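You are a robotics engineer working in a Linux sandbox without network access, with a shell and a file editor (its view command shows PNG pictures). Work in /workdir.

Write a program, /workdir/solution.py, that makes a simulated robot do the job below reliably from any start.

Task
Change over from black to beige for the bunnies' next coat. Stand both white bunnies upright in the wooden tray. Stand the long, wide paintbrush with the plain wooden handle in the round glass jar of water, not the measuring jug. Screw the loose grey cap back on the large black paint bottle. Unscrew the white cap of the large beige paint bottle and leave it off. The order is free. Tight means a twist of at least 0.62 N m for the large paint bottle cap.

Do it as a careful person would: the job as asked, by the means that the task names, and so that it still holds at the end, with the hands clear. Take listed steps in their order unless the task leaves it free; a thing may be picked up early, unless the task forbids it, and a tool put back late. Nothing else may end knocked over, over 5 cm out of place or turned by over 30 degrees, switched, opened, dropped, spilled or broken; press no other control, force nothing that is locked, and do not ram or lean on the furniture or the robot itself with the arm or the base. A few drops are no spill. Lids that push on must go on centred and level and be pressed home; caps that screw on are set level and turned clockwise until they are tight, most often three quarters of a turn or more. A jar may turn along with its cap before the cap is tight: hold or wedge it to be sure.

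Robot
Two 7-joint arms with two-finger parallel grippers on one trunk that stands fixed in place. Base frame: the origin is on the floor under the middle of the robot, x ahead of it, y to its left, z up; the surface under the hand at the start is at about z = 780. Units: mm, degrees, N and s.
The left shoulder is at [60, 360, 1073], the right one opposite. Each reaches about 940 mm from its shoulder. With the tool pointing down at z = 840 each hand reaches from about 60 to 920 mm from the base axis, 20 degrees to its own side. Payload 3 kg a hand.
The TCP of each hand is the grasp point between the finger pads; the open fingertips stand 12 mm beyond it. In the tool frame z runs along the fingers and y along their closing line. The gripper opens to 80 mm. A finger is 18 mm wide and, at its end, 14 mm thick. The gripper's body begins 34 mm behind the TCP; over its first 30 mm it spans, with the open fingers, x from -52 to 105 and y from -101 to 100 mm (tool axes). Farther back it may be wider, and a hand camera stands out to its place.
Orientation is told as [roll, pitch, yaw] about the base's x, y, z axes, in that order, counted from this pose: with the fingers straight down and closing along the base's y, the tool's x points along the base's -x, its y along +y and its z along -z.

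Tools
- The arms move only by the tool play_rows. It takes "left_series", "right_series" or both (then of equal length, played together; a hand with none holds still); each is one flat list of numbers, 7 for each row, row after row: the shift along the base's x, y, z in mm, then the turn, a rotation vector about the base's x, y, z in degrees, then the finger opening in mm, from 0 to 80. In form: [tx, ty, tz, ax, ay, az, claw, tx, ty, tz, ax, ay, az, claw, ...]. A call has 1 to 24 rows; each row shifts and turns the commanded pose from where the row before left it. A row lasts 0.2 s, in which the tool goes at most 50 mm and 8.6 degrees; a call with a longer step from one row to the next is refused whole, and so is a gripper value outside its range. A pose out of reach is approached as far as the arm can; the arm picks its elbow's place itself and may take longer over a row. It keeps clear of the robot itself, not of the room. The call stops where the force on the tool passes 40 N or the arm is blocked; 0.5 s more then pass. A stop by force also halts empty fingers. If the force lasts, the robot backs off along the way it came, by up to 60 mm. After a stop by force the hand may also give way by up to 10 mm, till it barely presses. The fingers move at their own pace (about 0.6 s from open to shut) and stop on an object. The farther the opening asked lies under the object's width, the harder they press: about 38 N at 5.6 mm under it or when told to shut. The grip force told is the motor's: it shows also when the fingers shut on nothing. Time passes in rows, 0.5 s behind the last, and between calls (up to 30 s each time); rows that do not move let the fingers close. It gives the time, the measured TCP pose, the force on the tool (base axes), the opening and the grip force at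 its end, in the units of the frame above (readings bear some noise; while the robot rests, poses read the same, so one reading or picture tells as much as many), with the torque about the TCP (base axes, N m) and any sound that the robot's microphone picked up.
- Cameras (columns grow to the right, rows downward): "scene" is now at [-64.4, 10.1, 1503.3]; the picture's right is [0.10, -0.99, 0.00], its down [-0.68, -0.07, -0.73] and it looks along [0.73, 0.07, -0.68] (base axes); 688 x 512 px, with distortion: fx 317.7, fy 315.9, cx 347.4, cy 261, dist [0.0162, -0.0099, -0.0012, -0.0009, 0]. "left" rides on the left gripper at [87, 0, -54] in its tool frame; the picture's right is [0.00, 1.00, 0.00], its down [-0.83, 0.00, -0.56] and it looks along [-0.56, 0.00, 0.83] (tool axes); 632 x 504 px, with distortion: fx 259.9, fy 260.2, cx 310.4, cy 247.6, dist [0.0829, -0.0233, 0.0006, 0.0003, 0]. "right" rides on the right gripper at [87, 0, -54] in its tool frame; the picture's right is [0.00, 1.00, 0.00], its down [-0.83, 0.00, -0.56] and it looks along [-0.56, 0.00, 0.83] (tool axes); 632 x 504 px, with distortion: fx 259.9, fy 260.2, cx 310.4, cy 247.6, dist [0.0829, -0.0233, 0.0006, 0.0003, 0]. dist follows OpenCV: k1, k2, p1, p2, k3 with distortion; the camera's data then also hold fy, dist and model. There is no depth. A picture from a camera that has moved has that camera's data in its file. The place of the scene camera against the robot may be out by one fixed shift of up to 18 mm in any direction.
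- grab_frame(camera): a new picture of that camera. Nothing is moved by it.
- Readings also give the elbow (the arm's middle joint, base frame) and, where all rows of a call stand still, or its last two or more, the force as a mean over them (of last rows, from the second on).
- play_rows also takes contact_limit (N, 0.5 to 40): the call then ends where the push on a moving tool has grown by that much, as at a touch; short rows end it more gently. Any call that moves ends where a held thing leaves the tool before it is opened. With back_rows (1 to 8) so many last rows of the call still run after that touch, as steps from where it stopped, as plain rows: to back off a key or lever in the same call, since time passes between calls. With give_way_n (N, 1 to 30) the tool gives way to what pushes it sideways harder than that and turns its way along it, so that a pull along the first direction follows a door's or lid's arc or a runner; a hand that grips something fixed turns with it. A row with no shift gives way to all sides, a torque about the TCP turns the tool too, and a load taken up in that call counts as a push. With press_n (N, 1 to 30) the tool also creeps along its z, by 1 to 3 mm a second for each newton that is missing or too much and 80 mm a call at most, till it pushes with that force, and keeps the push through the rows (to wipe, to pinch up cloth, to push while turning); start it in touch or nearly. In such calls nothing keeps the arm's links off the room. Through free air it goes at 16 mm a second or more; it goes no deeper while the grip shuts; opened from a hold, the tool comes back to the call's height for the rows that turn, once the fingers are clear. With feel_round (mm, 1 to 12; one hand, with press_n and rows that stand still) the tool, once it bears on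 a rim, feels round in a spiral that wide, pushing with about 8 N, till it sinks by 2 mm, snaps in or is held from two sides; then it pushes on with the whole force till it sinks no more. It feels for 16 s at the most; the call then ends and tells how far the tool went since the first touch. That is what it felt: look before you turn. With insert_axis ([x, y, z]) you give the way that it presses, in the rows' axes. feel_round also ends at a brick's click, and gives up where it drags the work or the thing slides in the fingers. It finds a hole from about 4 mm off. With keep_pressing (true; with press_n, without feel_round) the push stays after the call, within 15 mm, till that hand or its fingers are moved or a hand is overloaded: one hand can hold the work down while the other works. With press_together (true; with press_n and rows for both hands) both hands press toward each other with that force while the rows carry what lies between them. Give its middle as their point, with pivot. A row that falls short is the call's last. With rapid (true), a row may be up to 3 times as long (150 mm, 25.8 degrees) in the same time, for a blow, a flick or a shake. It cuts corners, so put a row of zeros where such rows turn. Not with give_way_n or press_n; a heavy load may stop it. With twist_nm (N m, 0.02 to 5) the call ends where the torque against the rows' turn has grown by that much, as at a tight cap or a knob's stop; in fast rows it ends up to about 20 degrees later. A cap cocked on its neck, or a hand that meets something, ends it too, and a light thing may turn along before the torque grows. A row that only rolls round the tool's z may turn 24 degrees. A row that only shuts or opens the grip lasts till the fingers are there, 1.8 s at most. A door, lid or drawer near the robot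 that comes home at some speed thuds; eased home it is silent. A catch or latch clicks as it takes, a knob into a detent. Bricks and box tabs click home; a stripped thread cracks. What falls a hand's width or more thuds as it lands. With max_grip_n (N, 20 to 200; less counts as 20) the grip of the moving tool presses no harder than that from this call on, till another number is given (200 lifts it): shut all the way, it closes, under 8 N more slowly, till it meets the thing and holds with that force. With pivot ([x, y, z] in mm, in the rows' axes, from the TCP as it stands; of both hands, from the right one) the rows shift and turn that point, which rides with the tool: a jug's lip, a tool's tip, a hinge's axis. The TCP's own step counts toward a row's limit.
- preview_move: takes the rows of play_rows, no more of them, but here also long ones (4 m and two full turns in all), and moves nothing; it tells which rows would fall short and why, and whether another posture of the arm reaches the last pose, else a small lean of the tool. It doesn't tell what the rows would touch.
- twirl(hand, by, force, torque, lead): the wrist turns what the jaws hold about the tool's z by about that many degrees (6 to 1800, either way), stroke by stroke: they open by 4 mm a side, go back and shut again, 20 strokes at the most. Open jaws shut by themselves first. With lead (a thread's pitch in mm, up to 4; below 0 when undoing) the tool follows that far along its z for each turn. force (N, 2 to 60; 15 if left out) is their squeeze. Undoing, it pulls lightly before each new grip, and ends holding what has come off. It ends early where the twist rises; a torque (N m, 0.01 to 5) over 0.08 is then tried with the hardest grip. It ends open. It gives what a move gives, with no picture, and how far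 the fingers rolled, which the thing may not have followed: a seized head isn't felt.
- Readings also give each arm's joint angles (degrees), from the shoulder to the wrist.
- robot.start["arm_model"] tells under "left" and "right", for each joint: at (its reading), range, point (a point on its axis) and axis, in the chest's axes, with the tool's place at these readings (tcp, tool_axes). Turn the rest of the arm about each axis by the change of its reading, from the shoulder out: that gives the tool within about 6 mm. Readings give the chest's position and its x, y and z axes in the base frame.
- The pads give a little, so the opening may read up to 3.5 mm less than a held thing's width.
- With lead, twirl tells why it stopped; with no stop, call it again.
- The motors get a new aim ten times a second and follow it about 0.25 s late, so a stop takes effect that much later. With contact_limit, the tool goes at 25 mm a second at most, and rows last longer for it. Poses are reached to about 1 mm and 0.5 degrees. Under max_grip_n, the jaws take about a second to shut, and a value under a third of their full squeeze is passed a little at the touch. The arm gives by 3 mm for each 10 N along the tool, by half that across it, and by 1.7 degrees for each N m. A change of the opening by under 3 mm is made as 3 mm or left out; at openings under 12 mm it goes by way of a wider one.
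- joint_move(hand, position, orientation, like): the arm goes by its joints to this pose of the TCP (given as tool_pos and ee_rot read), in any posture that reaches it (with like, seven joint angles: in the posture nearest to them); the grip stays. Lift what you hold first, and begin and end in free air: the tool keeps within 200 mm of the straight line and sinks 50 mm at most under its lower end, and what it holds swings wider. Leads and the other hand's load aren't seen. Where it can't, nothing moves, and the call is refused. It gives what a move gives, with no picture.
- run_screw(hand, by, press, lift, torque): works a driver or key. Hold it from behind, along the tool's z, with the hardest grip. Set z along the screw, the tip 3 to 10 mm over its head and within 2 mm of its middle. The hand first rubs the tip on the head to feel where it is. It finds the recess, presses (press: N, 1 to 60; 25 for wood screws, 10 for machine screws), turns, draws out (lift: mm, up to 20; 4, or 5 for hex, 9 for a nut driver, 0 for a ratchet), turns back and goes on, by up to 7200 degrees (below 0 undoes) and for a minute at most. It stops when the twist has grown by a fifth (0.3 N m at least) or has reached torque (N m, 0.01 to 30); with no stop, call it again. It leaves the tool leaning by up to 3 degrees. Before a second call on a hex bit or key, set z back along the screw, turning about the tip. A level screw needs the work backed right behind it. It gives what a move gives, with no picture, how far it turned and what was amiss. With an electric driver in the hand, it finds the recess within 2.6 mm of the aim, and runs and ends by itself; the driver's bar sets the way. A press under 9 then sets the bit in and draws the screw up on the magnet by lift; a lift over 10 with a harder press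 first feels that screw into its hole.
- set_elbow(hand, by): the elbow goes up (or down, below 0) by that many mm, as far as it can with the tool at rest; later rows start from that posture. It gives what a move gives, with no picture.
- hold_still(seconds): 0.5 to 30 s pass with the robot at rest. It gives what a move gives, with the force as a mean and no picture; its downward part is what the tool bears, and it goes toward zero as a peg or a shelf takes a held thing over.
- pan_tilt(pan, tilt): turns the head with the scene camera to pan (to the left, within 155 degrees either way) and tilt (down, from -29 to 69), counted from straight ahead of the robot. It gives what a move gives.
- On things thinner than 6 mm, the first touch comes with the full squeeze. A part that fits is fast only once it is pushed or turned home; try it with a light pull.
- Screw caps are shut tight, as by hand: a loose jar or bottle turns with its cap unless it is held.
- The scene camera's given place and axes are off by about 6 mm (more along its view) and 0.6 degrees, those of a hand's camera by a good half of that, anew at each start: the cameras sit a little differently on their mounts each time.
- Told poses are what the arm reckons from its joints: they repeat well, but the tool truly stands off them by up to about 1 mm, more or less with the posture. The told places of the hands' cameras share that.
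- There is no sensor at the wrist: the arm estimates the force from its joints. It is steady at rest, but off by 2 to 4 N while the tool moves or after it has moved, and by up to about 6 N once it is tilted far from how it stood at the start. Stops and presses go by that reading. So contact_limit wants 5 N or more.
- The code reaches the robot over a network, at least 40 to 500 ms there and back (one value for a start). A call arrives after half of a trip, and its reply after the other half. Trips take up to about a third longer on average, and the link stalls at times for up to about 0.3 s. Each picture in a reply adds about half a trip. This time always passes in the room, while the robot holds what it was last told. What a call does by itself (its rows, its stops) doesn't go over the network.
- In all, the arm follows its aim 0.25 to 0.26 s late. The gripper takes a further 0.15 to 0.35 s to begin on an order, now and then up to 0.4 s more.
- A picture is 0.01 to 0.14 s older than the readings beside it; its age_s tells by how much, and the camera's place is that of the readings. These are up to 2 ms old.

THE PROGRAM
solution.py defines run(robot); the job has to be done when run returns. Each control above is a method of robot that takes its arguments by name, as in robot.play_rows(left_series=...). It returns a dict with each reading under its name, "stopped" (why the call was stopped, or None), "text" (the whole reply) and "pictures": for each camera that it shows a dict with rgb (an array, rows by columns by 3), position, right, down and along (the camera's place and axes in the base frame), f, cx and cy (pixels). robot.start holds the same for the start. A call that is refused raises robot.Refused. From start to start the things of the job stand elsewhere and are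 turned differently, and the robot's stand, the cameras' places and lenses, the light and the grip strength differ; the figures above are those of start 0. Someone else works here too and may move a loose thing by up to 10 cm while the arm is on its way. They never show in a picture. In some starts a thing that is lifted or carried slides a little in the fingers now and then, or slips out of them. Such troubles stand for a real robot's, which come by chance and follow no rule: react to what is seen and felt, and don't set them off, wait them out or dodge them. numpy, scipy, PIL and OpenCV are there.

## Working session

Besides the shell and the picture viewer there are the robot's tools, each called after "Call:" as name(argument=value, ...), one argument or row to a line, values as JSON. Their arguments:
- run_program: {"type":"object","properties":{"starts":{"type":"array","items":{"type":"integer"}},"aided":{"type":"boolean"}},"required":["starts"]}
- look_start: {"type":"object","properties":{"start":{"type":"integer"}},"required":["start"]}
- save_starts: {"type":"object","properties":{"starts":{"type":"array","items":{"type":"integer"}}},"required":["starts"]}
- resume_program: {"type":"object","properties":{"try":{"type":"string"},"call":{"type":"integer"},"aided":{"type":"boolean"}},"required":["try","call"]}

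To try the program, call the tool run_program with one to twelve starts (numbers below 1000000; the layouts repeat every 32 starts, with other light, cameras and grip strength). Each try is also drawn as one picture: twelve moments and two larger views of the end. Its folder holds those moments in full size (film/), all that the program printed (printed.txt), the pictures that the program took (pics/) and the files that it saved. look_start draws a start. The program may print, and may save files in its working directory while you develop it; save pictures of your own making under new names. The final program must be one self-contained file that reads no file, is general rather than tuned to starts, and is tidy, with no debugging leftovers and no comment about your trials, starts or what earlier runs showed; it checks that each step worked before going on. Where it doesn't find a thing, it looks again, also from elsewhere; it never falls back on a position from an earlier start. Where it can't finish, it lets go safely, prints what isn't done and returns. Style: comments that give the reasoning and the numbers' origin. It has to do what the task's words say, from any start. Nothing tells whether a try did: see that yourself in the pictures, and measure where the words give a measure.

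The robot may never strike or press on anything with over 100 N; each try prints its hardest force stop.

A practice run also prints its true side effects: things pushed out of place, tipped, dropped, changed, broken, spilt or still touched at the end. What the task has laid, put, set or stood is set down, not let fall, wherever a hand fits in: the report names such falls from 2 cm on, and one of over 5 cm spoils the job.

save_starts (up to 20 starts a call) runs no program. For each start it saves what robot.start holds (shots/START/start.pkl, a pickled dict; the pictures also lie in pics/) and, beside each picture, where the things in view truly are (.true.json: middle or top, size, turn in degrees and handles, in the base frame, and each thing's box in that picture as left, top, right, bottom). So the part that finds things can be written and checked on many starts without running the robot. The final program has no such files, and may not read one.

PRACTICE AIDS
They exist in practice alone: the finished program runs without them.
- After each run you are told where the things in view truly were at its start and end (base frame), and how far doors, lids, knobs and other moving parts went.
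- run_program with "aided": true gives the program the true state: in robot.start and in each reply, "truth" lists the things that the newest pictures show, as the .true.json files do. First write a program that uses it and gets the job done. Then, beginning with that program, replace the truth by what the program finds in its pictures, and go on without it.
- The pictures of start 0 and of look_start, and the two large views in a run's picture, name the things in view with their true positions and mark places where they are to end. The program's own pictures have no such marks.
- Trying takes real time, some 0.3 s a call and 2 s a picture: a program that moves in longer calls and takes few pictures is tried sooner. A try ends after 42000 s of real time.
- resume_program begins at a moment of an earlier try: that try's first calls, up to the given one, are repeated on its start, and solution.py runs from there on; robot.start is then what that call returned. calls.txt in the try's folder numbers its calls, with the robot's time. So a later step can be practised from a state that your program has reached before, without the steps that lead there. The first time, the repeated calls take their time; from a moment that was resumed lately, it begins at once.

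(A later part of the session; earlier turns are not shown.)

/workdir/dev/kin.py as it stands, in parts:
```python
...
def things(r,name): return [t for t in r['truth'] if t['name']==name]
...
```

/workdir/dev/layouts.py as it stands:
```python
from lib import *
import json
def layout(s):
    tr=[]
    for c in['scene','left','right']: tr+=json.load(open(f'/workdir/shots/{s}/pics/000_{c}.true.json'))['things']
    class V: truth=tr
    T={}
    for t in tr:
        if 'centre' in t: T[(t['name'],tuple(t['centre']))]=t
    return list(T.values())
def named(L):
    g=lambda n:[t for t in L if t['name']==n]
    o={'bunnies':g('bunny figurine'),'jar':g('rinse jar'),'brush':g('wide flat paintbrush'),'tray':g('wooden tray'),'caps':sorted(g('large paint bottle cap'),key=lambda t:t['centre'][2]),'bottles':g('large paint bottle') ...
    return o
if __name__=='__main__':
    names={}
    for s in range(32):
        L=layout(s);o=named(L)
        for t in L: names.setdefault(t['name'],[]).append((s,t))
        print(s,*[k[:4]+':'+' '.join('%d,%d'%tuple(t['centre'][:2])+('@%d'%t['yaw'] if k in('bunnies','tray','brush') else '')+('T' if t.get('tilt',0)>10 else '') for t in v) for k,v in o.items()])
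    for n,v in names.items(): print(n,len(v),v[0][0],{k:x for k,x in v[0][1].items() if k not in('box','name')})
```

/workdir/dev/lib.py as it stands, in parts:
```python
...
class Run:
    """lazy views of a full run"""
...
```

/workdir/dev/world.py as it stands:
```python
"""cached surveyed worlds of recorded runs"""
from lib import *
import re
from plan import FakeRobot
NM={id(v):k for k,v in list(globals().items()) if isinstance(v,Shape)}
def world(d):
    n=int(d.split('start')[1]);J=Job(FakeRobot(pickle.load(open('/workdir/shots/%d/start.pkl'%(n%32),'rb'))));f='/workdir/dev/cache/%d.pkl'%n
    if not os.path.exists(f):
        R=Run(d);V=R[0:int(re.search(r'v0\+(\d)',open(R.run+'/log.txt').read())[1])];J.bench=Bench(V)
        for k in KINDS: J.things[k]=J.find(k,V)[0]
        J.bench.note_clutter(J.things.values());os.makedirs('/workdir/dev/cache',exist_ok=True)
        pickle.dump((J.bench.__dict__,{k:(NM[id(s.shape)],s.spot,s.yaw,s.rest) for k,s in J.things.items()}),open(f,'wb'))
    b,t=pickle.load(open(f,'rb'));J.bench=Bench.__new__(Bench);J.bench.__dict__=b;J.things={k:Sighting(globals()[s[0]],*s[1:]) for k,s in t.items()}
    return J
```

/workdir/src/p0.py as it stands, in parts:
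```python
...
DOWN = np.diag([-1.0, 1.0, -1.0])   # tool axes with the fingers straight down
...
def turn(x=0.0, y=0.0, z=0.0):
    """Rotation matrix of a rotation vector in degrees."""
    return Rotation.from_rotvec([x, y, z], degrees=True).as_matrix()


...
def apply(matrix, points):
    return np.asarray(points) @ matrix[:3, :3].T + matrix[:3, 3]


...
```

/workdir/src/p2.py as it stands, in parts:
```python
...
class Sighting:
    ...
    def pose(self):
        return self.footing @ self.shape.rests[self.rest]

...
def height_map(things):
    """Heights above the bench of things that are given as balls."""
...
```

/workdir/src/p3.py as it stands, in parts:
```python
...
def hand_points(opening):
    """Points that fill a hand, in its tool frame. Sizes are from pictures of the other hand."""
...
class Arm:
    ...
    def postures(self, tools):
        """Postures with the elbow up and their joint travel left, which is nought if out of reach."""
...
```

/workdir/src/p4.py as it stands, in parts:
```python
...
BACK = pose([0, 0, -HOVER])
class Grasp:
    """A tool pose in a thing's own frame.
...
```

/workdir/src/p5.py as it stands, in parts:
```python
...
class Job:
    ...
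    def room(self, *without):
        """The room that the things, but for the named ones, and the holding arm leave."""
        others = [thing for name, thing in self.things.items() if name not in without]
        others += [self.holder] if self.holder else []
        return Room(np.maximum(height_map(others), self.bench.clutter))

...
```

Call:
run_program(
  starts=[65,75,76,78,80,82,83,84,87,88],
  aided=true,
)

```text
start 65: the program ran to its end; ended at 754 s after 349 calls; force stops 0; side effects: none; picture: runs/023_start65/film.png
truly, at the start (base frame, mm): bunny figurine middle [656.0, 127.0, 810.0], turned -143.0 degrees; wooden tray top [386.0, 260.0, 785.0], turned -121.0 degrees; bunny figurine middle [654.0, 47.0, 810.0], turned 16.0 degrees; wide flat paintbrush middle [585.0, -356.0, 785.0], turned 82.0 degrees; rinse jar middle [333.0, -252.0, 828.0], turned 144.0 degrees; large paint bottle middle [627.0, -148.0, 851.0], turned -113.0 degrees; large paint bottle middle [338.0, 22.0, 851.0], turned -73.0 degrees; large paint bottle cap middle [470.0, -250.0, 792.0], turned -90.0 degrees; banding wheel plate middle [650.0, 395.0, 820.0], turned to 0.0 degrees (shut 0.0, open 360.0); paint cup middle [675.0, -370.0, 798.0], turned -90.0 degrees; lower palette sheet middle [677.0, 40.0, 780.0], its own corners [[555.0, 176.0, 783.0], [568.0, -89.0, 781.0], [792.0, -91.0, 780.0], [785.0, 189.0, 786.0]], 100% lying open; upper palette sheet middle [681.0, 33.0, 781.0], its own corners [[554.0, 170.0, 783.0], [585.0, -114.0, 786.0], [799.0, -104.0, 785.0], [784.0, 188.0, 787.0]], 100% lying open; paint cup middle [695.0, -295.0, 798.0], turned -90.0 degrees; banding wheel middle [650.0, 395.0, 797.0], turned -90.0 degrees;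 paint cup middle [713.0, -218.0, 798.0], turned -90.0 degrees; large paint bottle cap middle [338.0, 22.0, 919.0], turned -73.0 degrees
truly, at the end (base frame, mm): bunny figurine middle [417.0, 312.0, 815.0], turned 146.0 degrees; wooden tray top [386.0, 260.0, 785.0], turned -121.0 degrees; bunny figurine middle [355.0, 210.0, 815.0], turned 114.0 degrees; wide flat paintbrush middle [295.0, -250.0, 892.0], turned -1.0 degrees; rinse jar middle [333.0, -252.0, 828.0], turned 144.0 degrees; large paint bottle middle [628.0, -147.0, 851.0], turned -113.0 degrees; large paint bottle middle [338.0, 22.0, 851.0], turned -73.0 degrees; banding wheel plate middle [650.0, 395.0, 820.0], turned to 0.0 degrees (shut 0.0, open 360.0); wooden tray middle [386.0, 260.0, 791.0], turned -121.0 degrees; banding wheel middle [650.0, 395.0, 797.0], turned -90.0 degrees; craft dryer middle [680.0, 594.0, 809.0], turned -135.0 degrees; paint cup middle [675.0, -370.0, 798.0], turned -90.0 degrees; cleaning rag middle [633.0, -687.0, 781.0], its own corners [[541.0, -608.0, 781.0], [553.0, -775.0, 781.0], [720.0, -764.0, 783.0], [708.0, -598.0, 781.0]], 100% lying open; large paint bottle cap middle [628.0, -147.0, 919.0], turned 163.0 degrees; paint cup middle [695.0, -295.0, 798.0], turned -90.0 degrees
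truly, parts that move: banding wheel plate turns from 0 (shut) to 360 (open) degrees: 0 at the start, 0 to 0 on the way, 0 at the end; craft dryer switch slides from 0 (shut) to 12 (open) mm: 0 at the start, 0 to 0 on the way, 0 at the end
All done.
time 754 cpu 44 pictures 63

start 75: the program ran to its end; ended at 816 s after 358 calls; force stops 0; side effects: black paint is still touched; picture: runs/023_start75/film.png
truly, at the start (base frame, mm): bunny figurine middle [840.0, 209.0, 810.0], turned 27.0 degrees; wooden tray top [497.0, 571.0, 785.0], turned 62.0 degrees; bunny figurine middle [736.0, 132.0, 810.0], turned -7.0 degrees; wide flat paintbrush middle [685.0, -206.0, 785.0], turned 82.0 degrees; rinse jar middle [566.0, -193.0, 828.0], turned -97.0 degrees; large paint bottle middle [727.0, 2.0, 851.0], turned -113.0 degrees; large paint bottle middle [513.0, -27.0, 851.0], turned 28.0 degrees; large paint bottle cap middle [513.0, -27.0, 919.0], turned 28.0 degrees; large paint bottle cap middle [570.0, -100.0, 792.0], turned -90.0 degrees
truly, at the end (base frame, mm): bunny figurine middle [470.0, 518.0, 815.0], turned 144.0 degrees; wooden tray top [497.0, 571.0, 785.0], turned 62.0 degrees; wide flat paintbrush middle [685.0, -206.0, 785.0], turned 82.0 degrees; rinse jar middle [566.0, -193.0, 828.0], turned -97.0 degrees; large paint bottle middle [727.0, 2.0, 852.0], turned -111.0 degrees; large paint bottle middle [513.0, -27.0, 851.0], turned 28.0 degrees; paint cup middle [813.0, -68.0, 798.0], turned -90.0 degrees; paint cup middle [795.0, -145.0, 798.0], turned -90.0 degrees; large paint bottle cap middle [570.0, -100.0, 792.0], turned -90.0 degrees; upper palette sheet middle [781.0, 183.0, 781.0], its own corners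 [[655.0, 320.0, 783.0], [685.0, 37.0, 786.0], [899.0, 46.0, 786.0], [884.0, 338.0, 787.0]], 100% lying open; lower palette sheet middle [777.0, 190.0, 780.0], its own corners [[655.0, 326.0, 783.0], [668.0, 61.0, 781.0], [892.0, 59.0, 780.0], [885.0, 339.0, 786.0]], 100% lying open; large paint bottle cap middle [513.0, -27.0, 919.0], turned 28.0 degrees; paint cup middle [775.0, -220.0, 798.0], turned -90.0 degrees; wooden stir stick middle [875.0, -300.0, 781.0], turned -86.0 degrees; small paint bottle cap middle [960.0, -265.0, 865.0], turned -76.0 degrees; small paint bottle middle [960.0, -265.0, 823.0], turned -76.0 degrees
truly, parts that move: banding wheel plate turns from 0 (shut) to 360 (open) degrees: 0 at the start, 0 to 0 on the way, 0 at the end; craft dryer switch slides from 0 (shut) to 12 (open) mm: 0 at the start, 0 to 0 on the way, 0 at the end
While screwing the grey cap onto the black bottle: there is no room to grasp the grey cap.
While screwing the grey cap onto the black bottle: there is no room to grasp the grey cap.
While screwing the grey cap onto the black bottle: there is no room to grasp the grey cap.
While screwing the grey cap onto the black bottle: there is no room to grasp the grey cap.
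DEV CAP
time 815 cpu 111 pictures 98

start 76: the program ran to its end; ended at 1218 s after 519 calls; force stops 0; side effects: none; picture: runs/023_start76/film.png
truly, at the start (base frame, mm): bunny figurine middle [584.0, -27.0, 810.0], turned 32.0 degrees; wooden tray top [327.0, 323.0, 785.0], turned 114.0 degrees; bunny figurine middle [538.0, 136.0, 810.0], turned -173.0 degrees; wide flat paintbrush middle [535.0, -356.0, 785.0], turned 82.0 degrees; rinse jar middle [362.0, -442.0, 828.0], turned -91.0 degrees; large paint bottle middle [577.0, -148.0, 851.0], turned -112.0 degrees; large paint bottle middle [334.0, -19.0, 851.0], turned 103.0 degrees; large paint bottle cap middle [420.0, -250.0, 792.0], turned -90.0 degrees; large paint bottle cap middle [334.0, -19.0, 919.0], turned 103.0 degrees; paint cup middle [625.0, -370.0, 798.0], turned -90.0 degrees; paint cup middle [645.0, -295.0, 798.0], turned -90.0 degrees; paint cup middle [663.0, -218.0, 798.0], turned -90.0 degrees; lower palette sheet middle [627.0, 40.0, 780.0], its own corners [[505.0, 176.0, 782.0], [518.0, -89.0, 781.0], [742.0, -91.0, 780.0], [735.0, 190.0, 786.0]], 100% lying open; upper palette sheet middle [631.0, 33.0, 781.0], its own corners [[504.0, 170.0, 782.0], [535.0, -113.0, 786.0], [749.0, -104.0, 785.0], [734.0, 188.0, 787.0]], 100% lying open; banding wheel plate middle [600.0, 395.0, 820.0], turned to 0.0 degrees (shut 0.0, open 360.0)
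truly, at the end (base frame, mm): bunny figurine middle [302.0, 370.0, 815.0], turned -36.0 degrees; wooden tray top [327.0, 323.0, 785.0], turned 114.0 degrees; bunny figurine middle [354.0, 266.0, 815.0], turned -157.0 degrees; wide flat paintbrush middle [324.0, -442.0, 892.0], turned -2.0 degrees; rinse jar middle [362.0, -442.0, 828.0], turned -91.0 degrees; large paint bottle middle [576.0, -148.0, 851.0], turned -112.0 degrees; large paint bottle middle [332.0, -19.0, 851.0], turned 105.0 degrees; banding wheel plate middle [600.0, 395.0, 820.0], turned to 0.0 degrees (shut 0.0, open 360.0); wooden tray middle [327.0, 323.0, 791.0], turned 114.0 degrees; banding wheel middle [600.0, 395.0, 797.0], turned -90.0 degrees; craft dryer middle [630.0, 594.0, 809.0], turned -135.0 degrees; paint cup middle [625.0, -370.0, 798.0], turned -90.0 degrees; craft dryer switch middle [670.0, 611.0, 829.0], slid to 0.0 (shut 0.0, open 12.0); cleaning rag middle [583.0, -687.0, 781.0], its own corners [[491.0, -608.0, 781.0], [503.0, -775.0, 781.0], [670.0, -764.0, 783.0], [658.0, -597.0, 781.0]], 100% lying open; fine paintbrush middle [753.0, -629.0, 862.0], turned 153.0 degrees; paint cup middle [645.0, -295.0, 798.0], turned -90.0 degrees
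truly, parts that move: banding wheel plate turns from 0 (shut) to 360 (open) degrees: 0 at the start, 0 to 0 on the way, 0 at the end; craft dryer switch slides from 0 (shut) to 12 (open) mm: 0 at the start, 0 to 0 on the way, 0 at the end
While standing the bunnies in the tray: the load slipped out of the left hand.
While standing the bunnies in the tray: the load slipped out of the left hand.
All done.
time 1218 cpu 126 pictures 107

start 78: the program ran to its end; ended at 794 s after 384 calls; force stops 0; side effects: none; picture: runs/023_start78/film.png
truly, at the start (base frame, mm): bunny figurine middle [759.0, -44.0, 810.0], turned -170.0 degrees; wooden tray top [417.0, 373.0, 785.0], turned -90.0 degrees; bunny figurine middle [616.0, 109.0, 810.0], turned 73.0 degrees; wide flat paintbrush middle [635.0, -306.0, 785.0], turned 82.0 degrees; rinse jar middle [369.0, -545.0, 828.0], turned 83.0 degrees; large paint bottle middle [677.0, -98.0, 851.0], turned -112.0 degrees; large paint bottle middle [378.0, 106.0, 851.0], turned -92.0 degrees; large paint bottle cap middle [378.0, 106.0, 919.0], turned -92.0 degrees; large paint bottle cap middle [520.0, -200.0, 792.0], turned -90.0 degrees; paint cup middle [725.0, -320.0, 798.0], turned -90.0 degrees; paint cup middle [745.0, -245.0, 798.0], turned -90.0 degrees; lower palette sheet middle [727.0, 90.0, 780.0], its own corners [[605.0, 226.0, 783.0], [618.0, -39.0, 781.0], [842.0, -41.0, 780.0], [835.0, 239.0, 786.0]], 100% lying open; upper palette sheet middle [731.0, 83.0, 781.0], its own corners [[604.0, 220.0, 783.0], [635.0, -64.0, 785.0], [849.0, -54.0, 784.0], [834.0, 238.0, 787.0]], 100% lying open; paint cup middle [763.0, -168.0, 798.0], turned -90.0 degrees; wooden tray middle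 [417.0, 373.0, 791.0], turned -90.0 degrees; banding wheel plate middle [700.0, 445.0, 820.0], turned to 0.0 degrees (shut 0.0, open 360.0)
truly, at the end (base frame, mm): bunny figurine middle [415.0, 317.0, 815.0], turned 36.0 degrees; wooden tray top [417.0, 373.0, 785.0], turned -90.0 degrees; bunny figurine middle [417.0, 434.0, 815.0], turned 176.0 degrees; wide flat paintbrush middle [331.0, -550.0, 892.0], turned 6.0 degrees; rinse jar middle [369.0, -545.0, 828.0], turned 83.0 degrees; large paint bottle middle [677.0, -96.0, 851.0], turned -113.0 degrees; large paint bottle middle [378.0, 109.0, 851.0], turned -83.0 degrees; wooden tray middle [417.0, 373.0, 791.0], turned -90.0 degrees; banding wheel plate middle [700.0, 445.0, 820.0], turned to 0.0 degrees (shut 0.0, open 360.0); banding wheel middle [700.0, 445.0, 797.0], turned -90.0 degrees; cleaning rag middle [683.0, -637.0, 781.0], its own corners [[591.0, -558.0, 781.0], [603.0, -725.0, 781.0], [770.0, -714.0, 783.0], [758.0, -547.0, 781.0]], 100% lying open; craft dryer middle [730.0, 644.0, 809.0], turned -135.0 degrees
truly, parts that move: banding wheel plate turns from 0 (shut) to 360 (open) degrees: 0 at the start, 0 to 0 on the way, 0 at the end; craft dryer switch slides from 0 (shut) to 12 (open) mm: 0 at the start, 0 to 0 on the way, 0 at the end
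All done.
time 794 cpu 45 pictures 73

start 80: the program ran to its end; ended at 825 s after 351 calls; force stops 0; side effects: none; picture: runs/023_start80/film.png
truly, at the start (base frame, mm): bunny figurine middle [582.0, 264.0, 810.0], turned 61.0 degrees; wooden tray top [391.0, 665.0, 785.0], turned 101.0 degrees; bunny figurine middle [668.0, 131.0, 810.0], turned 29.0 degrees; wide flat paintbrush middle [585.0, -156.0, 785.0], turned 82.0 degrees; rinse jar middle [366.0, -306.0, 828.0], turned 14.0 degrees; large paint bottle middle [627.0, 52.0, 851.0], turned -113.0 degrees; large paint bottle middle [430.0, 286.0, 851.0], turned 131.0 degrees; large paint bottle cap middle [430.0, 286.0, 919.0], turned 131.0 degrees; small paint bottle cap middle [860.0, -215.0, 865.0], turned -76.0 degrees; paint cup middle [675.0, -170.0, 798.0], turned -90.0 degrees; paint cup middle [695.0, -95.0, 798.0], turned -90.0 degrees; small paint bottle cap middle [868.0, -283.0, 865.0], turned -91.0 degrees; paint cup middle [713.0, -18.0, 798.0], turned -90.0 degrees; small paint bottle middle [860.0, -215.0, 823.0], turned -76.0 degrees; wooden stir stick middle [775.0, -250.0, 781.0], turned -86.0 degrees; small paint bottle cap middle [860.0, -351.0, 865.0], turned -106.0 degrees
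truly, at the end (base frame, mm): bunny figurine middle [380.0, 724.0, 815.0], turned -6.0 degrees; wooden tray top [391.0, 665.0, 785.0], turned 101.0 degrees; bunny figurine middle [405.0, 607.0, 815.0], turned 54.0 degrees; wide flat paintbrush middle [328.0, -305.0, 892.0], turned -1.0 degrees; rinse jar middle [366.0, -306.0, 828.0], turned 14.0 degrees; large paint bottle middle [627.0, 53.0, 851.0], turned -113.0 degrees; large paint bottle middle [428.0, 286.0, 851.0], turned 130.0 degrees; large paint bottle cap middle [475.0, 424.0, 792.0], turned 3.0 degrees; wooden tray middle [391.0, 665.0, 791.0], turned 101.0 degrees; banding wheel plate middle [650.0, 595.0, 820.0], turned to 0.0 degrees (shut 0.0, open 360.0); cleaning rag middle [633.0, -487.0, 781.0], its own corners [[541.0, -408.0, 781.0], [553.0, -575.0, 781.0], [720.0, -564.0, 783.0], [708.0, -398.0, 781.0]], 100% lying open; banding wheel middle [650.0, 595.0, 797.0], turned -90.0 degrees; fine paintbrush middle [803.0, -429.0, 862.0], turned 153.0 degrees
truly, parts that move: banding wheel plate turns from 0 (shut) to 360 (open) degrees: 0 at the start, 0 to 0 on the way, 0 at the end; craft dryer switch slides from 0 (shut) to 12 (open) mm: 0 at the start, 0 to 0 on the way, 0 at the end
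All done.
time 825 cpu 42 pictures 63

start 82: the program ran to its end; ended at 768 s after 345 calls; force stops 0; side effects: none; picture: runs/023_start82/film.png
truly, at the start (base frame, mm): bunny figurine middle [630.0, 7.0, 810.0], turned 134.0 degrees; wooden tray top [351.0, 337.0, 785.0], turned -13.0 degrees; bunny figurine middle [693.0, 149.0, 810.0], turned 1.0 degrees; wide flat paintbrush middle [535.0, -356.0, 785.0], turned 82.0 degrees; rinse jar middle [331.0, -589.0, 828.0], turned -90.0 degrees; large paint bottle middle [577.0, -148.0, 851.0], turned -113.0 degrees; large paint bottle middle [335.0, 11.0, 851.0], turned -142.0 degrees; paint cup middle [625.0, -370.0, 798.0], turned -90.0 degrees; large paint bottle cap middle [420.0, -250.0, 792.0], turned -90.0 degrees; paint cup middle [645.0, -295.0, 798.0], turned -90.0 degrees; large paint bottle cap middle [335.0, 11.0, 919.0], turned -142.0 degrees; paint cup middle [663.0, -218.0, 798.0], turned -90.0 degrees; small paint bottle cap middle [810.0, -415.0, 865.0], turned -76.0 degrees; wooden stir stick middle [725.0, -450.0, 781.0], turned -86.0 degrees; small paint bottle cap middle [818.0, -483.0, 865.0], turned -91.0 degrees; small paint bottle middle [810.0, -415.0, 823.0], turned -76.0 degrees
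truly, at the end (base frame, mm): bunny figurine middle [309.0, 347.0, 815.0], turned -3.0 degrees; wooden tray top [351.0, 337.0, 785.0], turned -13.0 degrees; bunny figurine middle [394.0, 326.0, 815.0], turned -125.0 degrees; wide flat paintbrush middle [293.0, -589.0, 892.0], turned -1.0 degrees; rinse jar middle [331.0, -589.0, 828.0], turned -90.0 degrees; large paint bottle middle [577.0, -148.0, 851.0], turned -113.0 degrees; large paint bottle middle [334.0, 11.0, 851.0], turned -142.0 degrees; wooden tray middle [351.0, 337.0, 791.0], turned -13.0 degrees; banding wheel plate middle [600.0, 395.0, 820.0], turned to 0.0 degrees (shut 0.0, open 360.0); banding wheel middle [600.0, 395.0, 797.0], turned -90.0 degrees; craft dryer middle [630.0, 594.0, 809.0], turned -135.0 degrees; paint cup middle [625.0, -370.0, 798.0], turned -90.0 degrees; cleaning rag middle [583.0, -687.0, 781.0], its own corners [[491.0, -608.0, 781.0], [503.0, -775.0, 781.0], [670.0, -764.0, 783.0], [658.0, -598.0, 781.0]], 100% lying open; fine paintbrush middle [753.0, -629.0, 862.0], turned 153.0 degrees; paint cup middle [645.0, -295.0, 798.0], turned -90.0 degrees; large paint bottle cap middle [577.0, -148.0, 919.0], turned 79.0 degrees
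truly, parts that move: banding wheel plate turns from 0 (shut) to 360 (open) degrees: 0 at the start, 0 to 0 on the way, 0 at the end; craft dryer switch slides from 0 (shut) to 12 (open) mm: 0 at the start, 0 to 0 on the way, 0 at the end; glue gun trigger turns from 0 (shut) to 22 (open) degrees: -0 at the start, -0 to -0 on the way, -0 at the end; glue gun switch slides from 0 (shut) to 10 (open) mm: 0 at the start, 0 to 0 on the way, 0 at the end
All done.
time 768 cpu 47 pictures 63

start 83: the program ran to its end; ended at 711 s after 324 calls; force stops 0; side effects: none; picture: runs/023_start83/film.png
truly, at the start (base frame, mm): bunny figurine middle [694.0, 157.0, 810.0], turned 84.0 degrees; wooden tray top [401.0, 260.0, 785.0], turned -105.0 degrees; bunny figurine middle [754.0, 29.0, 810.0], turned 36.0 degrees; wide flat paintbrush middle [635.0, -306.0, 785.0], turned 82.0 degrees; rinse jar middle [390.0, -394.0, 828.0], turned -160.0 degrees; large paint bottle middle [677.0, -98.0, 851.0], turned -112.0 degrees; large paint bottle middle [373.0, -140.0, 851.0], turned 51.0 degrees; large paint bottle cap middle [373.0, -140.0, 919.0], turned 51.0 degrees; large paint bottle cap middle [520.0, -200.0, 792.0], turned -90.0 degrees; lower palette sheet middle [727.0, 90.0, 780.0], its own corners [[605.0, 226.0, 783.0], [618.0, -39.0, 781.0], [842.0, -41.0, 780.0], [835.0, 240.0, 786.0]], 100% lying open; upper palette sheet middle [731.0, 83.0, 781.0], its own corners [[604.0, 220.0, 783.0], [635.0, -63.0, 787.0], [849.0, -54.0, 785.0], [834.0, 238.0, 787.0]], 100% lying open; paint cup middle [725.0, -320.0, 798.0], turned -90.0 degrees; paint cup middle [745.0, -245.0, 798.0], turned -90.0 degrees; paint cup middle [763.0, -168.0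, 798.0], turned -90.0 degrees; wooden tray middle [401.0, 260.0, 791.0], turned -105.0 degrees
truly, at the end (base frame, mm): bunny figurine middle [387.0, 202.0, 815.0], turned 146.0 degrees; wooden tray top [401.0, 260.0, 785.0], turned -105.0 degrees; bunny figurine middle [415.0, 318.0, 815.0], turned -155.0 degrees; wide flat paintbrush middle [352.0, -391.0, 892.0], turned -1.0 degrees; rinse jar middle [390.0, -394.0, 828.0], turned -160.0 degrees; large paint bottle middle [678.0, -97.0, 851.0], turned -114.0 degrees; large paint bottle middle [373.0, -140.0, 851.0], turned 52.0 degrees; large paint bottle cap middle [500.0, -275.0, 792.0], turned -104.0 degrees; wooden tray middle [401.0, 260.0, 791.0], turned -105.0 degrees; banding wheel plate middle [700.0, 445.0, 820.0], turned to 0.0 degrees (shut 0.0, open 360.0); banding wheel middle [700.0, 445.0, 797.0], turned -90.0 degrees; cleaning rag middle [683.0, -637.0, 781.0], its own corners [[591.0, -558.0, 781.0], [603.0, -725.0, 781.0], [770.0, -714.0, 783.0], [758.0, -547.0, 781.0]], 100% lying open; craft dryer middle [730.0, 644.0, 809.0], turned -135.0 degrees
truly, parts that move: banding wheel plate turns from 0 (shut) to 360 (open) degrees: 0 at the start, 0 to 0 on the way, 0 at the end
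All done.
time 710 cpu 40 pictures 63

start 84: the program ran to its end; ended at 724 s after 333 calls; force stops 0; side effects: none; picture: runs/023_start84/film.png
truly, at the start (base frame, mm): bunny figurine middle [767.0, 132.0, 810.0], turned 39.0 degrees; wooden tray top [418.0, 332.0, 785.0], turned 105.0 degrees; bunny figurine middle [609.0, 139.0, 810.0], turned -125.0 degrees; wide flat paintbrush middle [635.0, -306.0, 785.0], turned 82.0 degrees; rinse jar middle [486.0, -480.0, 828.0], turned -101.0 degrees; large paint bottle middle [677.0, -98.0, 851.0], turned -112.0 degrees; large paint bottle middle [385.0, -171.0, 851.0], turned 1.0 degrees; large paint bottle cap middle [385.0, -171.0, 919.0], turned 1.0 degrees; lower palette sheet middle [727.0, 90.0, 780.0], its own corners [[605.0, 226.0, 783.0], [618.0, -39.0, 781.0], [842.0, -41.0, 780.0], [835.0, 239.0, 786.0]], 100% lying open; upper palette sheet middle [731.0, 83.0, 781.0], its own corners [[604.0, 220.0, 783.0], [635.0, -63.0, 787.0], [849.0, -54.0, 785.0], [834.0, 238.0, 787.0]], 100% lying open; wooden tray middle [418.0, 332.0, 791.0], turned 105.0 degrees; banding wheel plate middle [700.0, 445.0, 820.0], turned to 0.0 degrees (shut 0.0, open 360.0); large paint bottle cap middle [520.0, -200.0, 792.0], turned -90.0 degrees; banding wheel middle [700.0, 445.0, 797.0], turned -90.0 degrees; paint cup middle [725.0, -320.0, 798.0], turned -90.0 degrees; paint cup middle [745.0, -245.0, 798.0], turned -90.0 degrees
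truly, at the end (base frame, mm): bunny figurine middle [400.0, 391.0, 815.0], turned -157.0 degrees; wooden tray top [418.0, 332.0, 785.0], turned 106.0 degrees; bunny figurine middle [433.0, 274.0, 815.0], turned 174.0 degrees; wide flat paintbrush middle [448.0, -480.0, 892.0], turned -1.0 degrees; rinse jar middle [486.0, -480.0, 828.0], turned -101.0 degrees; large paint bottle middle [677.0, -97.0, 851.0], turned -114.0 degrees; large paint bottle middle [385.0, -172.0, 851.0], turned 5.0 degrees; wooden tray middle [418.0, 332.0, 791.0], turned 106.0 degrees; large paint bottle cap middle [501.0, -276.0, 792.0], turned 148.0 degrees; banding wheel plate middle [700.0, 445.0, 820.0], turned to 0.0 degrees (shut 0.0, open 360.0); banding wheel middle [700.0, 445.0, 797.0], turned -90.0 degrees; cleaning rag middle [683.0, -637.0, 781.0], its own corners [[591.0, -558.0, 781.0], [603.0, -725.0, 781.0], [770.0, -714.0, 783.0], [758.0, -547.0, 781.0]], 100% lying open; craft dryer middle [730.0, 644.0, 809.0], turned -135.0 degrees
truly, parts that move: banding wheel plate turns from 0 (shut) to 360 (open) degrees: 0 at the start, 0 to 0 on the way, 0 at the end
All done.
time 724 cpu 41 pictures 63

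start 87: the program ran to its end; ended at 736 s after 340 calls; force stops 0; side effects: none; picture: runs/023_start87/film.png
truly, at the start (base frame, mm): bunny figurine middle [510.0, 167.0, 810.0], turned 47.0 degrees; wooden tray top [369.0, 371.0, 785.0], turned -172.0 degrees; bunny figurine middle [623.0, 82.0, 810.0], turned 108.0 degrees; wide flat paintbrush middle [535.0, -306.0, 785.0], turned 82.0 degrees; rinse jar middle [345.0, -420.0, 828.0], turned 144.0 degrees; large paint bottle middle [577.0, -98.0, 851.0], turned -112.0 degrees; large paint bottle middle [376.0, -72.0, 851.0], turned -49.0 degrees; lower palette sheet middle [627.0, 90.0, 780.0], its own corners [[505.0, 226.0, 783.0], [518.0, -39.0, 781.0], [742.0, -41.0, 780.0], [735.0, 239.0, 786.0]], 100% lying open; upper palette sheet middle [631.0, 83.0, 781.0], its own corners [[505.0, 220.0, 782.0], [535.0, -63.0, 787.0], [749.0, -55.0, 785.0], [734.0, 238.0, 787.0]], 100% lying open; large paint bottle cap middle [376.0, -72.0, 919.0], turned -49.0 degrees; paint cup middle [625.0, -320.0, 798.0], turned -90.0 degrees; paint cup middle [645.0, -245.0, 798.0], turned -90.0 degrees; small paint bottle cap middle [810.0, -365.0, 865.0], turned -76.0 degrees; paint cup middle [663.0, -168.0, 798.0], turned -90.0 degrees; large paint bottle cap middle [420.0, -200.0, 792.0], turned -90.0 degrees; small paint bottle cap middle [818.0, -433.0, 865.0], turned -91.0 degrees
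truly, at the end (base frame, mm): bunny figurine middle [429.0, 381.0, 815.0], turned 115.0 degrees; wooden tray top [369.0, 371.0, 785.0], turned -172.0 degrees; bunny figurine middle [309.0, 363.0, 815.0], turned -156.0 degrees; wide flat paintbrush middle [307.0, -418.0, 892.0], turned -1.0 degrees; rinse jar middle [345.0, -420.0, 828.0], turned 143.0 degrees; large paint bottle middle [577.0, -98.0, 851.0], turned -113.0 degrees; large paint bottle middle [377.0, -73.0, 851.0], turned -46.0 degrees; wooden tray middle [369.0, 371.0, 791.0], turned -172.0 degrees; banding wheel plate middle [600.0, 445.0, 820.0], turned to 0.0 degrees (shut 0.0, open 360.0); banding wheel middle [600.0, 445.0, 797.0], turned -90.0 degrees; large paint bottle cap middle [400.0, -276.0, 792.0], turned -116.0 degrees; cleaning rag middle [583.0, -637.0, 781.0], its own corners [[491.0, -558.0, 781.0], [503.0, -725.0, 781.0], [670.0, -714.0, 783.0], [658.0, -547.0, 781.0]], 100% lying open; craft dryer middle [630.0, 644.0, 809.0], turned -135.0 degrees; craft dryer switch middle [670.0, 661.0, 829.0], slid to 0.0 (shut 0.0, open 12.0); paint cup middle [625.0, -320.0, 798.0], turned -90.0 degrees; fine paintbrush middle [753.0, -579.0, 862.0], turned 153.0 degrees
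truly, parts that move: banding wheel plate turns from 0 (shut) to 360 (open) degrees: 0 at the start, 0 to 0 on the way, 0 at the end; craft dryer switch slides from 0 (shut) to 12 (open) mm: 0 at the start, 0 to 0 on the way, 0 at the end
All done.
time 736 cpu 48 pictures 63

start 88: the program ran to its end; ended at 711 s after 328 calls; force stops 0; side effects: none; picture: runs/023_start88/film.png
truly, at the start (base frame, mm): bunny figurine middle [700.0, 174.0, 810.0], turned 17.0 degrees; wooden tray top [476.0, 263.0, 785.0], turned -76.0 degrees; bunny figurine middle [817.0, 202.0, 810.0], turned -38.0 degrees; wide flat paintbrush middle [685.0, -306.0, 785.0], turned 82.0 degrees; rinse jar middle [413.0, -314.0, 828.0], turned -158.0 degrees; large paint bottle middle [727.0, -98.0, 851.0], turned -112.0 degrees; large paint bottle middle [455.0, -87.0, 851.0], turned -6.0 degrees; large paint bottle cap middle [455.0, -87.0, 919.0], turned -6.0 degrees; wooden tray middle [476.0, 263.0, 791.0], turned -76.0 degrees; large paint bottle cap middle [570.0, -200.0, 792.0], turned -90.0 degrees; lower palette sheet middle [777.0, 90.0, 780.0], its own corners [[655.0, 226.0, 783.0], [668.0, -39.0, 781.0], [892.0, -40.0, 780.0], [885.0, 240.0, 786.0]], 100% lying open; upper palette sheet middle [781.0, 85.0, 781.0], its own corners [[655.0, 221.0, 783.0], [686.0, -62.0, 787.0], [899.0, -53.0, 785.0], [884.0, 239.0, 786.0]], 100% lying open; paint cup middle [775.0, -320.0, 798.0], turned -90.0 degrees
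truly, at the end (base frame, mm): bunny figurine middle [493.0, 207.0, 815.0], turned -4.0 degrees; wooden tray top [476.0, 263.0, 785.0], turned -76.0 degrees; bunny figurine middle [462.0, 319.0, 815.0], turned -146.0 degrees; wide flat paintbrush middle [375.0, -313.0, 892.0], turned -1.0 degrees; rinse jar middle [413.0, -314.0, 828.0], turned -158.0 degrees; large paint bottle middle [727.0, -97.0, 851.0], turned -114.0 degrees; large paint bottle middle [454.0, -87.0, 851.0], turned -6.0 degrees; wooden tray middle [476.0, 263.0, 791.0], turned -76.0 degrees; banding wheel plate middle [750.0, 445.0, 820.0], turned to 0.0 degrees (shut 0.0, open 360.0); banding wheel middle [750.0, 445.0, 797.0], turned -90.0 degrees
truly, parts that move: banding wheel plate turns from 0 (shut) to 360 (open) degrees: 0 at the start, 0 to 0 on the way, 0 at the end; glue gun trigger turns from 0 (shut) to 22 (open) degrees: -0 at the start, -0 to -0 on the way, -0 at the end
All done.
time 711 cpu 42 pictures 63
```

```bash
cd /workdir && grep -v -E "  at |TRUE" runs/023_start75/log.txt | awk '$1>200 && $1<420' | cut -c1-170 | head -30; cd dev; cat > t75.py <<'E'
from world import *
J=world('023_start75')
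R=Run('023_start75')
i=[i for i,m in enumerate(R.meta) if m['tag']=='close_views'];print(i)
h=np.maximum(height_map(J.things.values()),J.bench.clutter)
im=cv2.applyColorMap(np.uint8(np.clip(h,0,160)*1.5),cv2.COLORMAP_JET)[60:260,200:400][::-1,::-1]
im=cv2.resize(im,(504,504),interpolation=cv2.INTER_NEAREST)
cv2.imwrite('/tmp/a.png',np.hstack([im,R[25].rgb[...,::-1]]))
E
python t75.py
```

```text
 216.7   find black bottle v21+3 BLACK_OPEN(728 2 780 y0 r0 c0.97 e1.66) err 0.8 -0.2 BLACK_CAPPED(728 2 780 y0 r0 c0.58 e0.85) err 1.0 -0.2
 216.7 inspect black bottle BLACK_OPEN(728 2 780 y0 r0 c0.97 e1.66) err 0.8 -0.2
 237.6   find grey cap v24+3 GREY_CAP(571 -100 780 y0 r0 c0.93 e0.88) err 0.8 0.0
 237.6 inspect grey cap GREY_CAP(571 -100 780 y0 r0 c0.93 e0.88) err 0.8 0.0
 253.4   find black bottle v27+1 BLACK_OPEN(728 0 780 y0 r0 c0.55 e1.14) err 0.5 -1.8 BLACK_CAPPED(728 0 780 y0 r0 c0.55 e1.02) err 0.5 -1.8
 253.4 still black bottle True
 259.4   grip left 47.2 F 44.5 T 0.35
 267.4 held BLACK_OPEN(728 2 780 y0 r0 c0.79 e1.29) err 0.8 0.0 75.0 q 4 60 16 69 61 72 -124 ik 4 61 17 69 60 71 -124
 267.4 grasp -inf None
 267.4 grasp -inf None
 267.4 TROUBLE there is no room to grasp the grey cap
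 322.0   find tray v30+8 TRAY(498 571 780 y62 r0 c0.84 e1.21) err 0.8 -0.2 TRAY(543 656 780 y62 r0 c0.47 e0.44) err 46.2 85.5
 322.0   find jar v30+8 JAR(566 -192 780 y0 r0 c0.74 e0.92) err -0.2 0.8 JAR(575 -94 780 y0 r0 c0.15 e0.20) err 8.8 99.0
 322.0   find brush v30+8 BRUSH(684 -204 780 y81 r0 c1.04 e0.72) err -0.8 1.8 BRUSH(677 -254 780 y260 r0 c0.87 e0.51) err -8.0 -47.5
 322.0   find grey cap v30+8 GREY_CAP(571 -100 780 y0 r0 c0.60 e0.72) err 0.8 -0.5
 322.0   find black bottle v30+8 BLACK_OPEN(728 2 780 y0 r0 c1.00 e1.59) err 0.5 0.0 BLACK_CAPPED(728 2 780 y0 r0 c0.64 e0.98) err 0.8 -0.2
 322.0   find beige bottle v30+8 BEIGE_CAPPED(513 -27 780 y0 r0 c0.69 e1.13) err -0.2 0.0 BEIGE_OPEN(513 -27 780 y0 r0 c0.41 e0.99) err -0.2 0.0
 322.0   find first bunny v30+8 BUNNY(521 623 785 y228 r0 c0.74 e0.88) err 1.0 0.2 BUNNY(470 517 785 y149 r0 c0.38 e0.85) err 0.2 -1.2
 322.0   find second bunny v30+8 BUNNY(470 517 785 y149 r0 c0.38 e0.85) err 0.2 -1.2 BUNNY(985 390 780 y215 r2 c0.14 e0.51) err 244.2 264.8
 353.0   find black bottle v38+3 BLACK_OPEN(728 2 780 y0 r0 c0.97 e1.67) err 0.8 -0.2 BLACK_CAPPED(728 2 780 y0 r0 c0.60 e0.88) err 0.8 -0.2
 353.0 inspect black bottle BLACK_OPEN(728 2 780 y0 r0 c0.97 e1.67) err 0.8 -0.2
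 374.0   find grey cap v41+3 GREY_CAP(570 -100 780 y0 r0 c0.93 e0.88) err 0.5 0.0
 374.0 inspect grey cap GREY_CAP(570 -100 780 y0 r0 c0.93 e0.88) err 0.5 0.0
 391.1   find black bottle v44+1 BLACK_OPEN(727 0 780 y0 r0 c0.56 e1.12) err 0.2 -2.0 BLACK_CAPPED(727 0 780 y0 r0 c0.57 e1.00) err 0.2 -2.0
 391.1 still black bottle True
 396.6   grip left 47.5 F 43.5 T 0.33
 404.5 held BLACK_OPEN(728 2 780 y0 r0 c0.78 e1.29) err 0.5 -0.2 75.0 q 4 60 17 70 60 71 -124 ik 3 60 17 70 60 71 -124
 404.5 grasp -inf None
 404.5 grasp -inf None
 404.5 TROUBLE there is no room to grasp the grey cap
[8, 9, 10, 11, 12, 13, 14, 15, 16, 21, 22, 23, 24, 25, 26, 38, 39, 40, 41, 42, 43, 55, 56, 57, 58, 59, 60, 72, 73, 74, 75, 76, 77, 89, 90, 91, 92, 93, 94]
```

View /tmp/a.png

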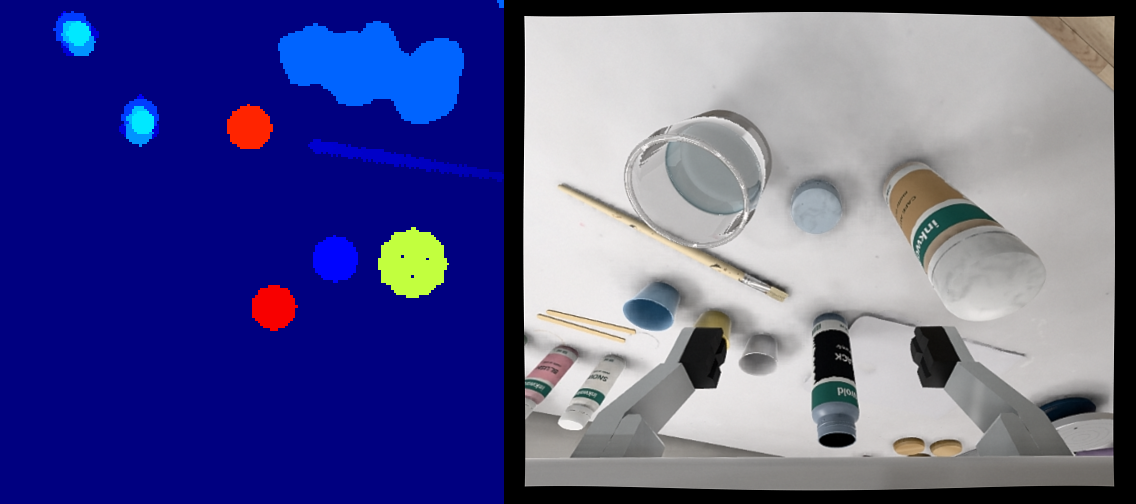

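```bash
cd /workdir/dev; sed -n 1,40p plan.py; cat > t75b.py <<'E'
from world import *
J=world('023_start75')
cap=J.things['grey cap'];room=J.room('grey cap')
def fam(offs,leans,hs,ystep=4):
    return [Grasp(pose([0,0,h+abs(lean)/15],turn(z=yaw))@pose([off,0,0],turn(y=lean)@DOWN),72,51,0) for yaw,lean,off,h in product(range(0,360,ystep),leans,offs,hs)],list(product(range(0,360,ystep),leans,offs,hs))
G,K=fam((-4,0,4),range(-30,31,5),(16,20))
T=cap.pose@np.array([g.pose for g in G]);hand=hand_points(72)
gaps=np.concatenate([room.gaps(T[i:i+500],np.vstack([hand,apply(BACK,hand)])) for i in range(0,len(T),500)])
f=np.flatnonzero(gaps)
m=[a.postures(T[f])[1] for a in J.arms]
for k,i in enumerate(f): print(K[i],gaps[i],'%.0f %.0f'%(m[0][k],m[1][k]))
E
python t75b.py | head -60
```

```text
from lib import *
from layouts import layout,named
class FakeRobot:
    def __init__(s,st): s.start=st
def world(s):
    L=layout(s);o=named(L);st=pickle.load(open(f'/workdir/shots/{s}/start.pkl','rb'))
    arms=[Arm(FakeRobot(st),h) for h in('left','right')]
    at=lambda t:[*t['centre'][:2],780]
    br=o['brush'][0];k=np.array(at(br))-[535,-306,780]
    W={'brush':Sighting(BRUSH,at(br),br['yaw']),'jar':Sighting(JAR,at(o['jar'][0])),'cap':Sighting(GREY_CAP,k+[420,-200,780]),'black':Sighting(BLACK_OPEN,k+[577,-98,780])}
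    W['beige']=Sighting(BEIGE_CAPPED,at(max(o['bottles'],key=lambda t:np.linalg.norm(at(t)-W['black'].spot))))
    for i,b in enumerate(o['bunnies']): W['b%d'%i]=Sighting(BUNNY,at(b),b['yaw']+5,1 if b['tilt']>10 else 0)
    if o['tray']: W['tray']=Sighting(TRAY,at(o['tray'][0]),o['tray'][0]['yaw'])
    elif s in TR: W['tray']=Sighting(TRAY,[*TR[s][:2],780],TR[s][2])
    class C: balls=[(*(k+[x,y,780+38-r]),r) for x,y,r in[(625,-320,36),(645,-245,36),(663,-168,36),(600,445,75)]]
    return arms,W,C
TR={}
for r in RUNS:
    t=[t for p in pickle.load(open(r+'/meta.pkl','rb')) for t in p['truth'] if t['name']=='wooden tray' and 'centre' in t][0];TR[int(r.split('start')[1])]=[*t['centre'][:2],t['yaw']]
class FB(Bench):
    def __init__(s,k):
        top=np.zeros(CELLS,np.uint8);a=cell_of(k+[230,-700,0]);b=cell_of(k+[850,800,0]);top[a[0]:b[0],a[1]:b[1]]=1;s.bare=top;s.inset=cv2.distanceTransform(top,cv2.DIST_L2,5)*CELL
if __name__=='__main__':
  for s in (map(int,sys.argv[1:]) if sys.argv[1:] else range(32)):
    arms,W,C=world(s);t0=time.time();out=[];B=FB(W['black'].spot-[577,-98,0])
    room=lambda *ex:Room(height_map([v for n,v in W.items() if n not in ex]+[C]))
    def desc(arm,tool,op,R): return '%s g%d m%d'%(arm.name[0],R.gaps(tool[None],hand_points(op))[0],arm.postures(tool[None])[1][0])
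    tray=W.get('tray') or Sighting(TRAY,W['black'].spot+[-200,450,0],90)
    for n in('b0','b1'):
        R=room(n);P=spare_places(W[n],B,R) if W[n].rest else tray_places(tray,[v for m,v in W.items() if m in('b0','b1') and m!=n])
        m,arm,g=best_grasp(arms,W[n],bunny_grasps(W[n]),P,R)
        if arm is None: out.append(n+' NONE');continue
        _,tool=best_place(arm,P,np.linalg.inv(g.pose),g.opening,R)
        p=tool@np.linalg.inv(g.pose)
        if W[n].rest: print(arm.coordinates(W[n].pose@g.pose),arm.coordinates(tool),lean_of(p[:3,2]),p[:3,3])
        out.append('%s %.0f %s'%(n,m,arm.name[0]))
        W[n]=Sighting(BUNNY,p[:3,3],azimuth(p[:3,0]))
    for n in('black','beige'):
        R=room(n,*(['cap'] if n=='beige' else []));h,t,way=best_hold(arms,W[n],W['cap'] if n=='black' else None,R);tool=holding_pose(W[n],way)
        out.append('%s %d %s'%(n,way,desc(h,tool,80,R)))
(124, 0, 0, 16) 3 15 53
(124, 0, 0, 20) 3 15 53
(128, 0, 0, 16) 3 19 53
(128, 0, 0, 20) 3 19 53
(128, 0, 4, 16) 6 19 52
(128, 0, 4, 20) 6 19 52
(128, 5, -4, 16) 6 19 52
(128, 5, -4, 20) 6 19 52
(128, 5, 0, 16) 3 19 52
(128, 5, 0, 20) 3 19 52
(132, 0, 4, 16) 3 23 52
(132, 0, 4, 20) 3 23 52
(132, 5, -4, 16) 3 23 52
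(132, 5, -4, 20) 3 23 52
(268, 0, -4, 16) 3 54 0
(268, 0, -4, 20) 3 54 0
(272, 0, -4, 16) 3 54 4
(272, 0, -4, 20) 3 54 4
```

```bash
cd /workdir; ls runs/023_start75/film | head -20; python - <<'E'
import cv2,numpy as np,glob
f=sorted(glob.glob('runs/023_start75/film/*'))
a=cv2.imread(f[-1]);b=cv2.imread(f[-2]);print(a.shape,b.shape)
cv2.imwrite('/tmp/a.png',np.hstack([cv2.resize(x,None,fx=600/x.shape[0],fy=600/x.shape[0]) for x in (a,b)]))
E
```

```text
00_0s.png
01_25s.png
02_80s.png
03_105s.png
04_137s.png
05_176s.png
06_253s.png
07_318s.png
08_405s.png
09_506s.png
10_698s.png
11_816s.png
(400, 640, 3) (400, 640, 3)
```

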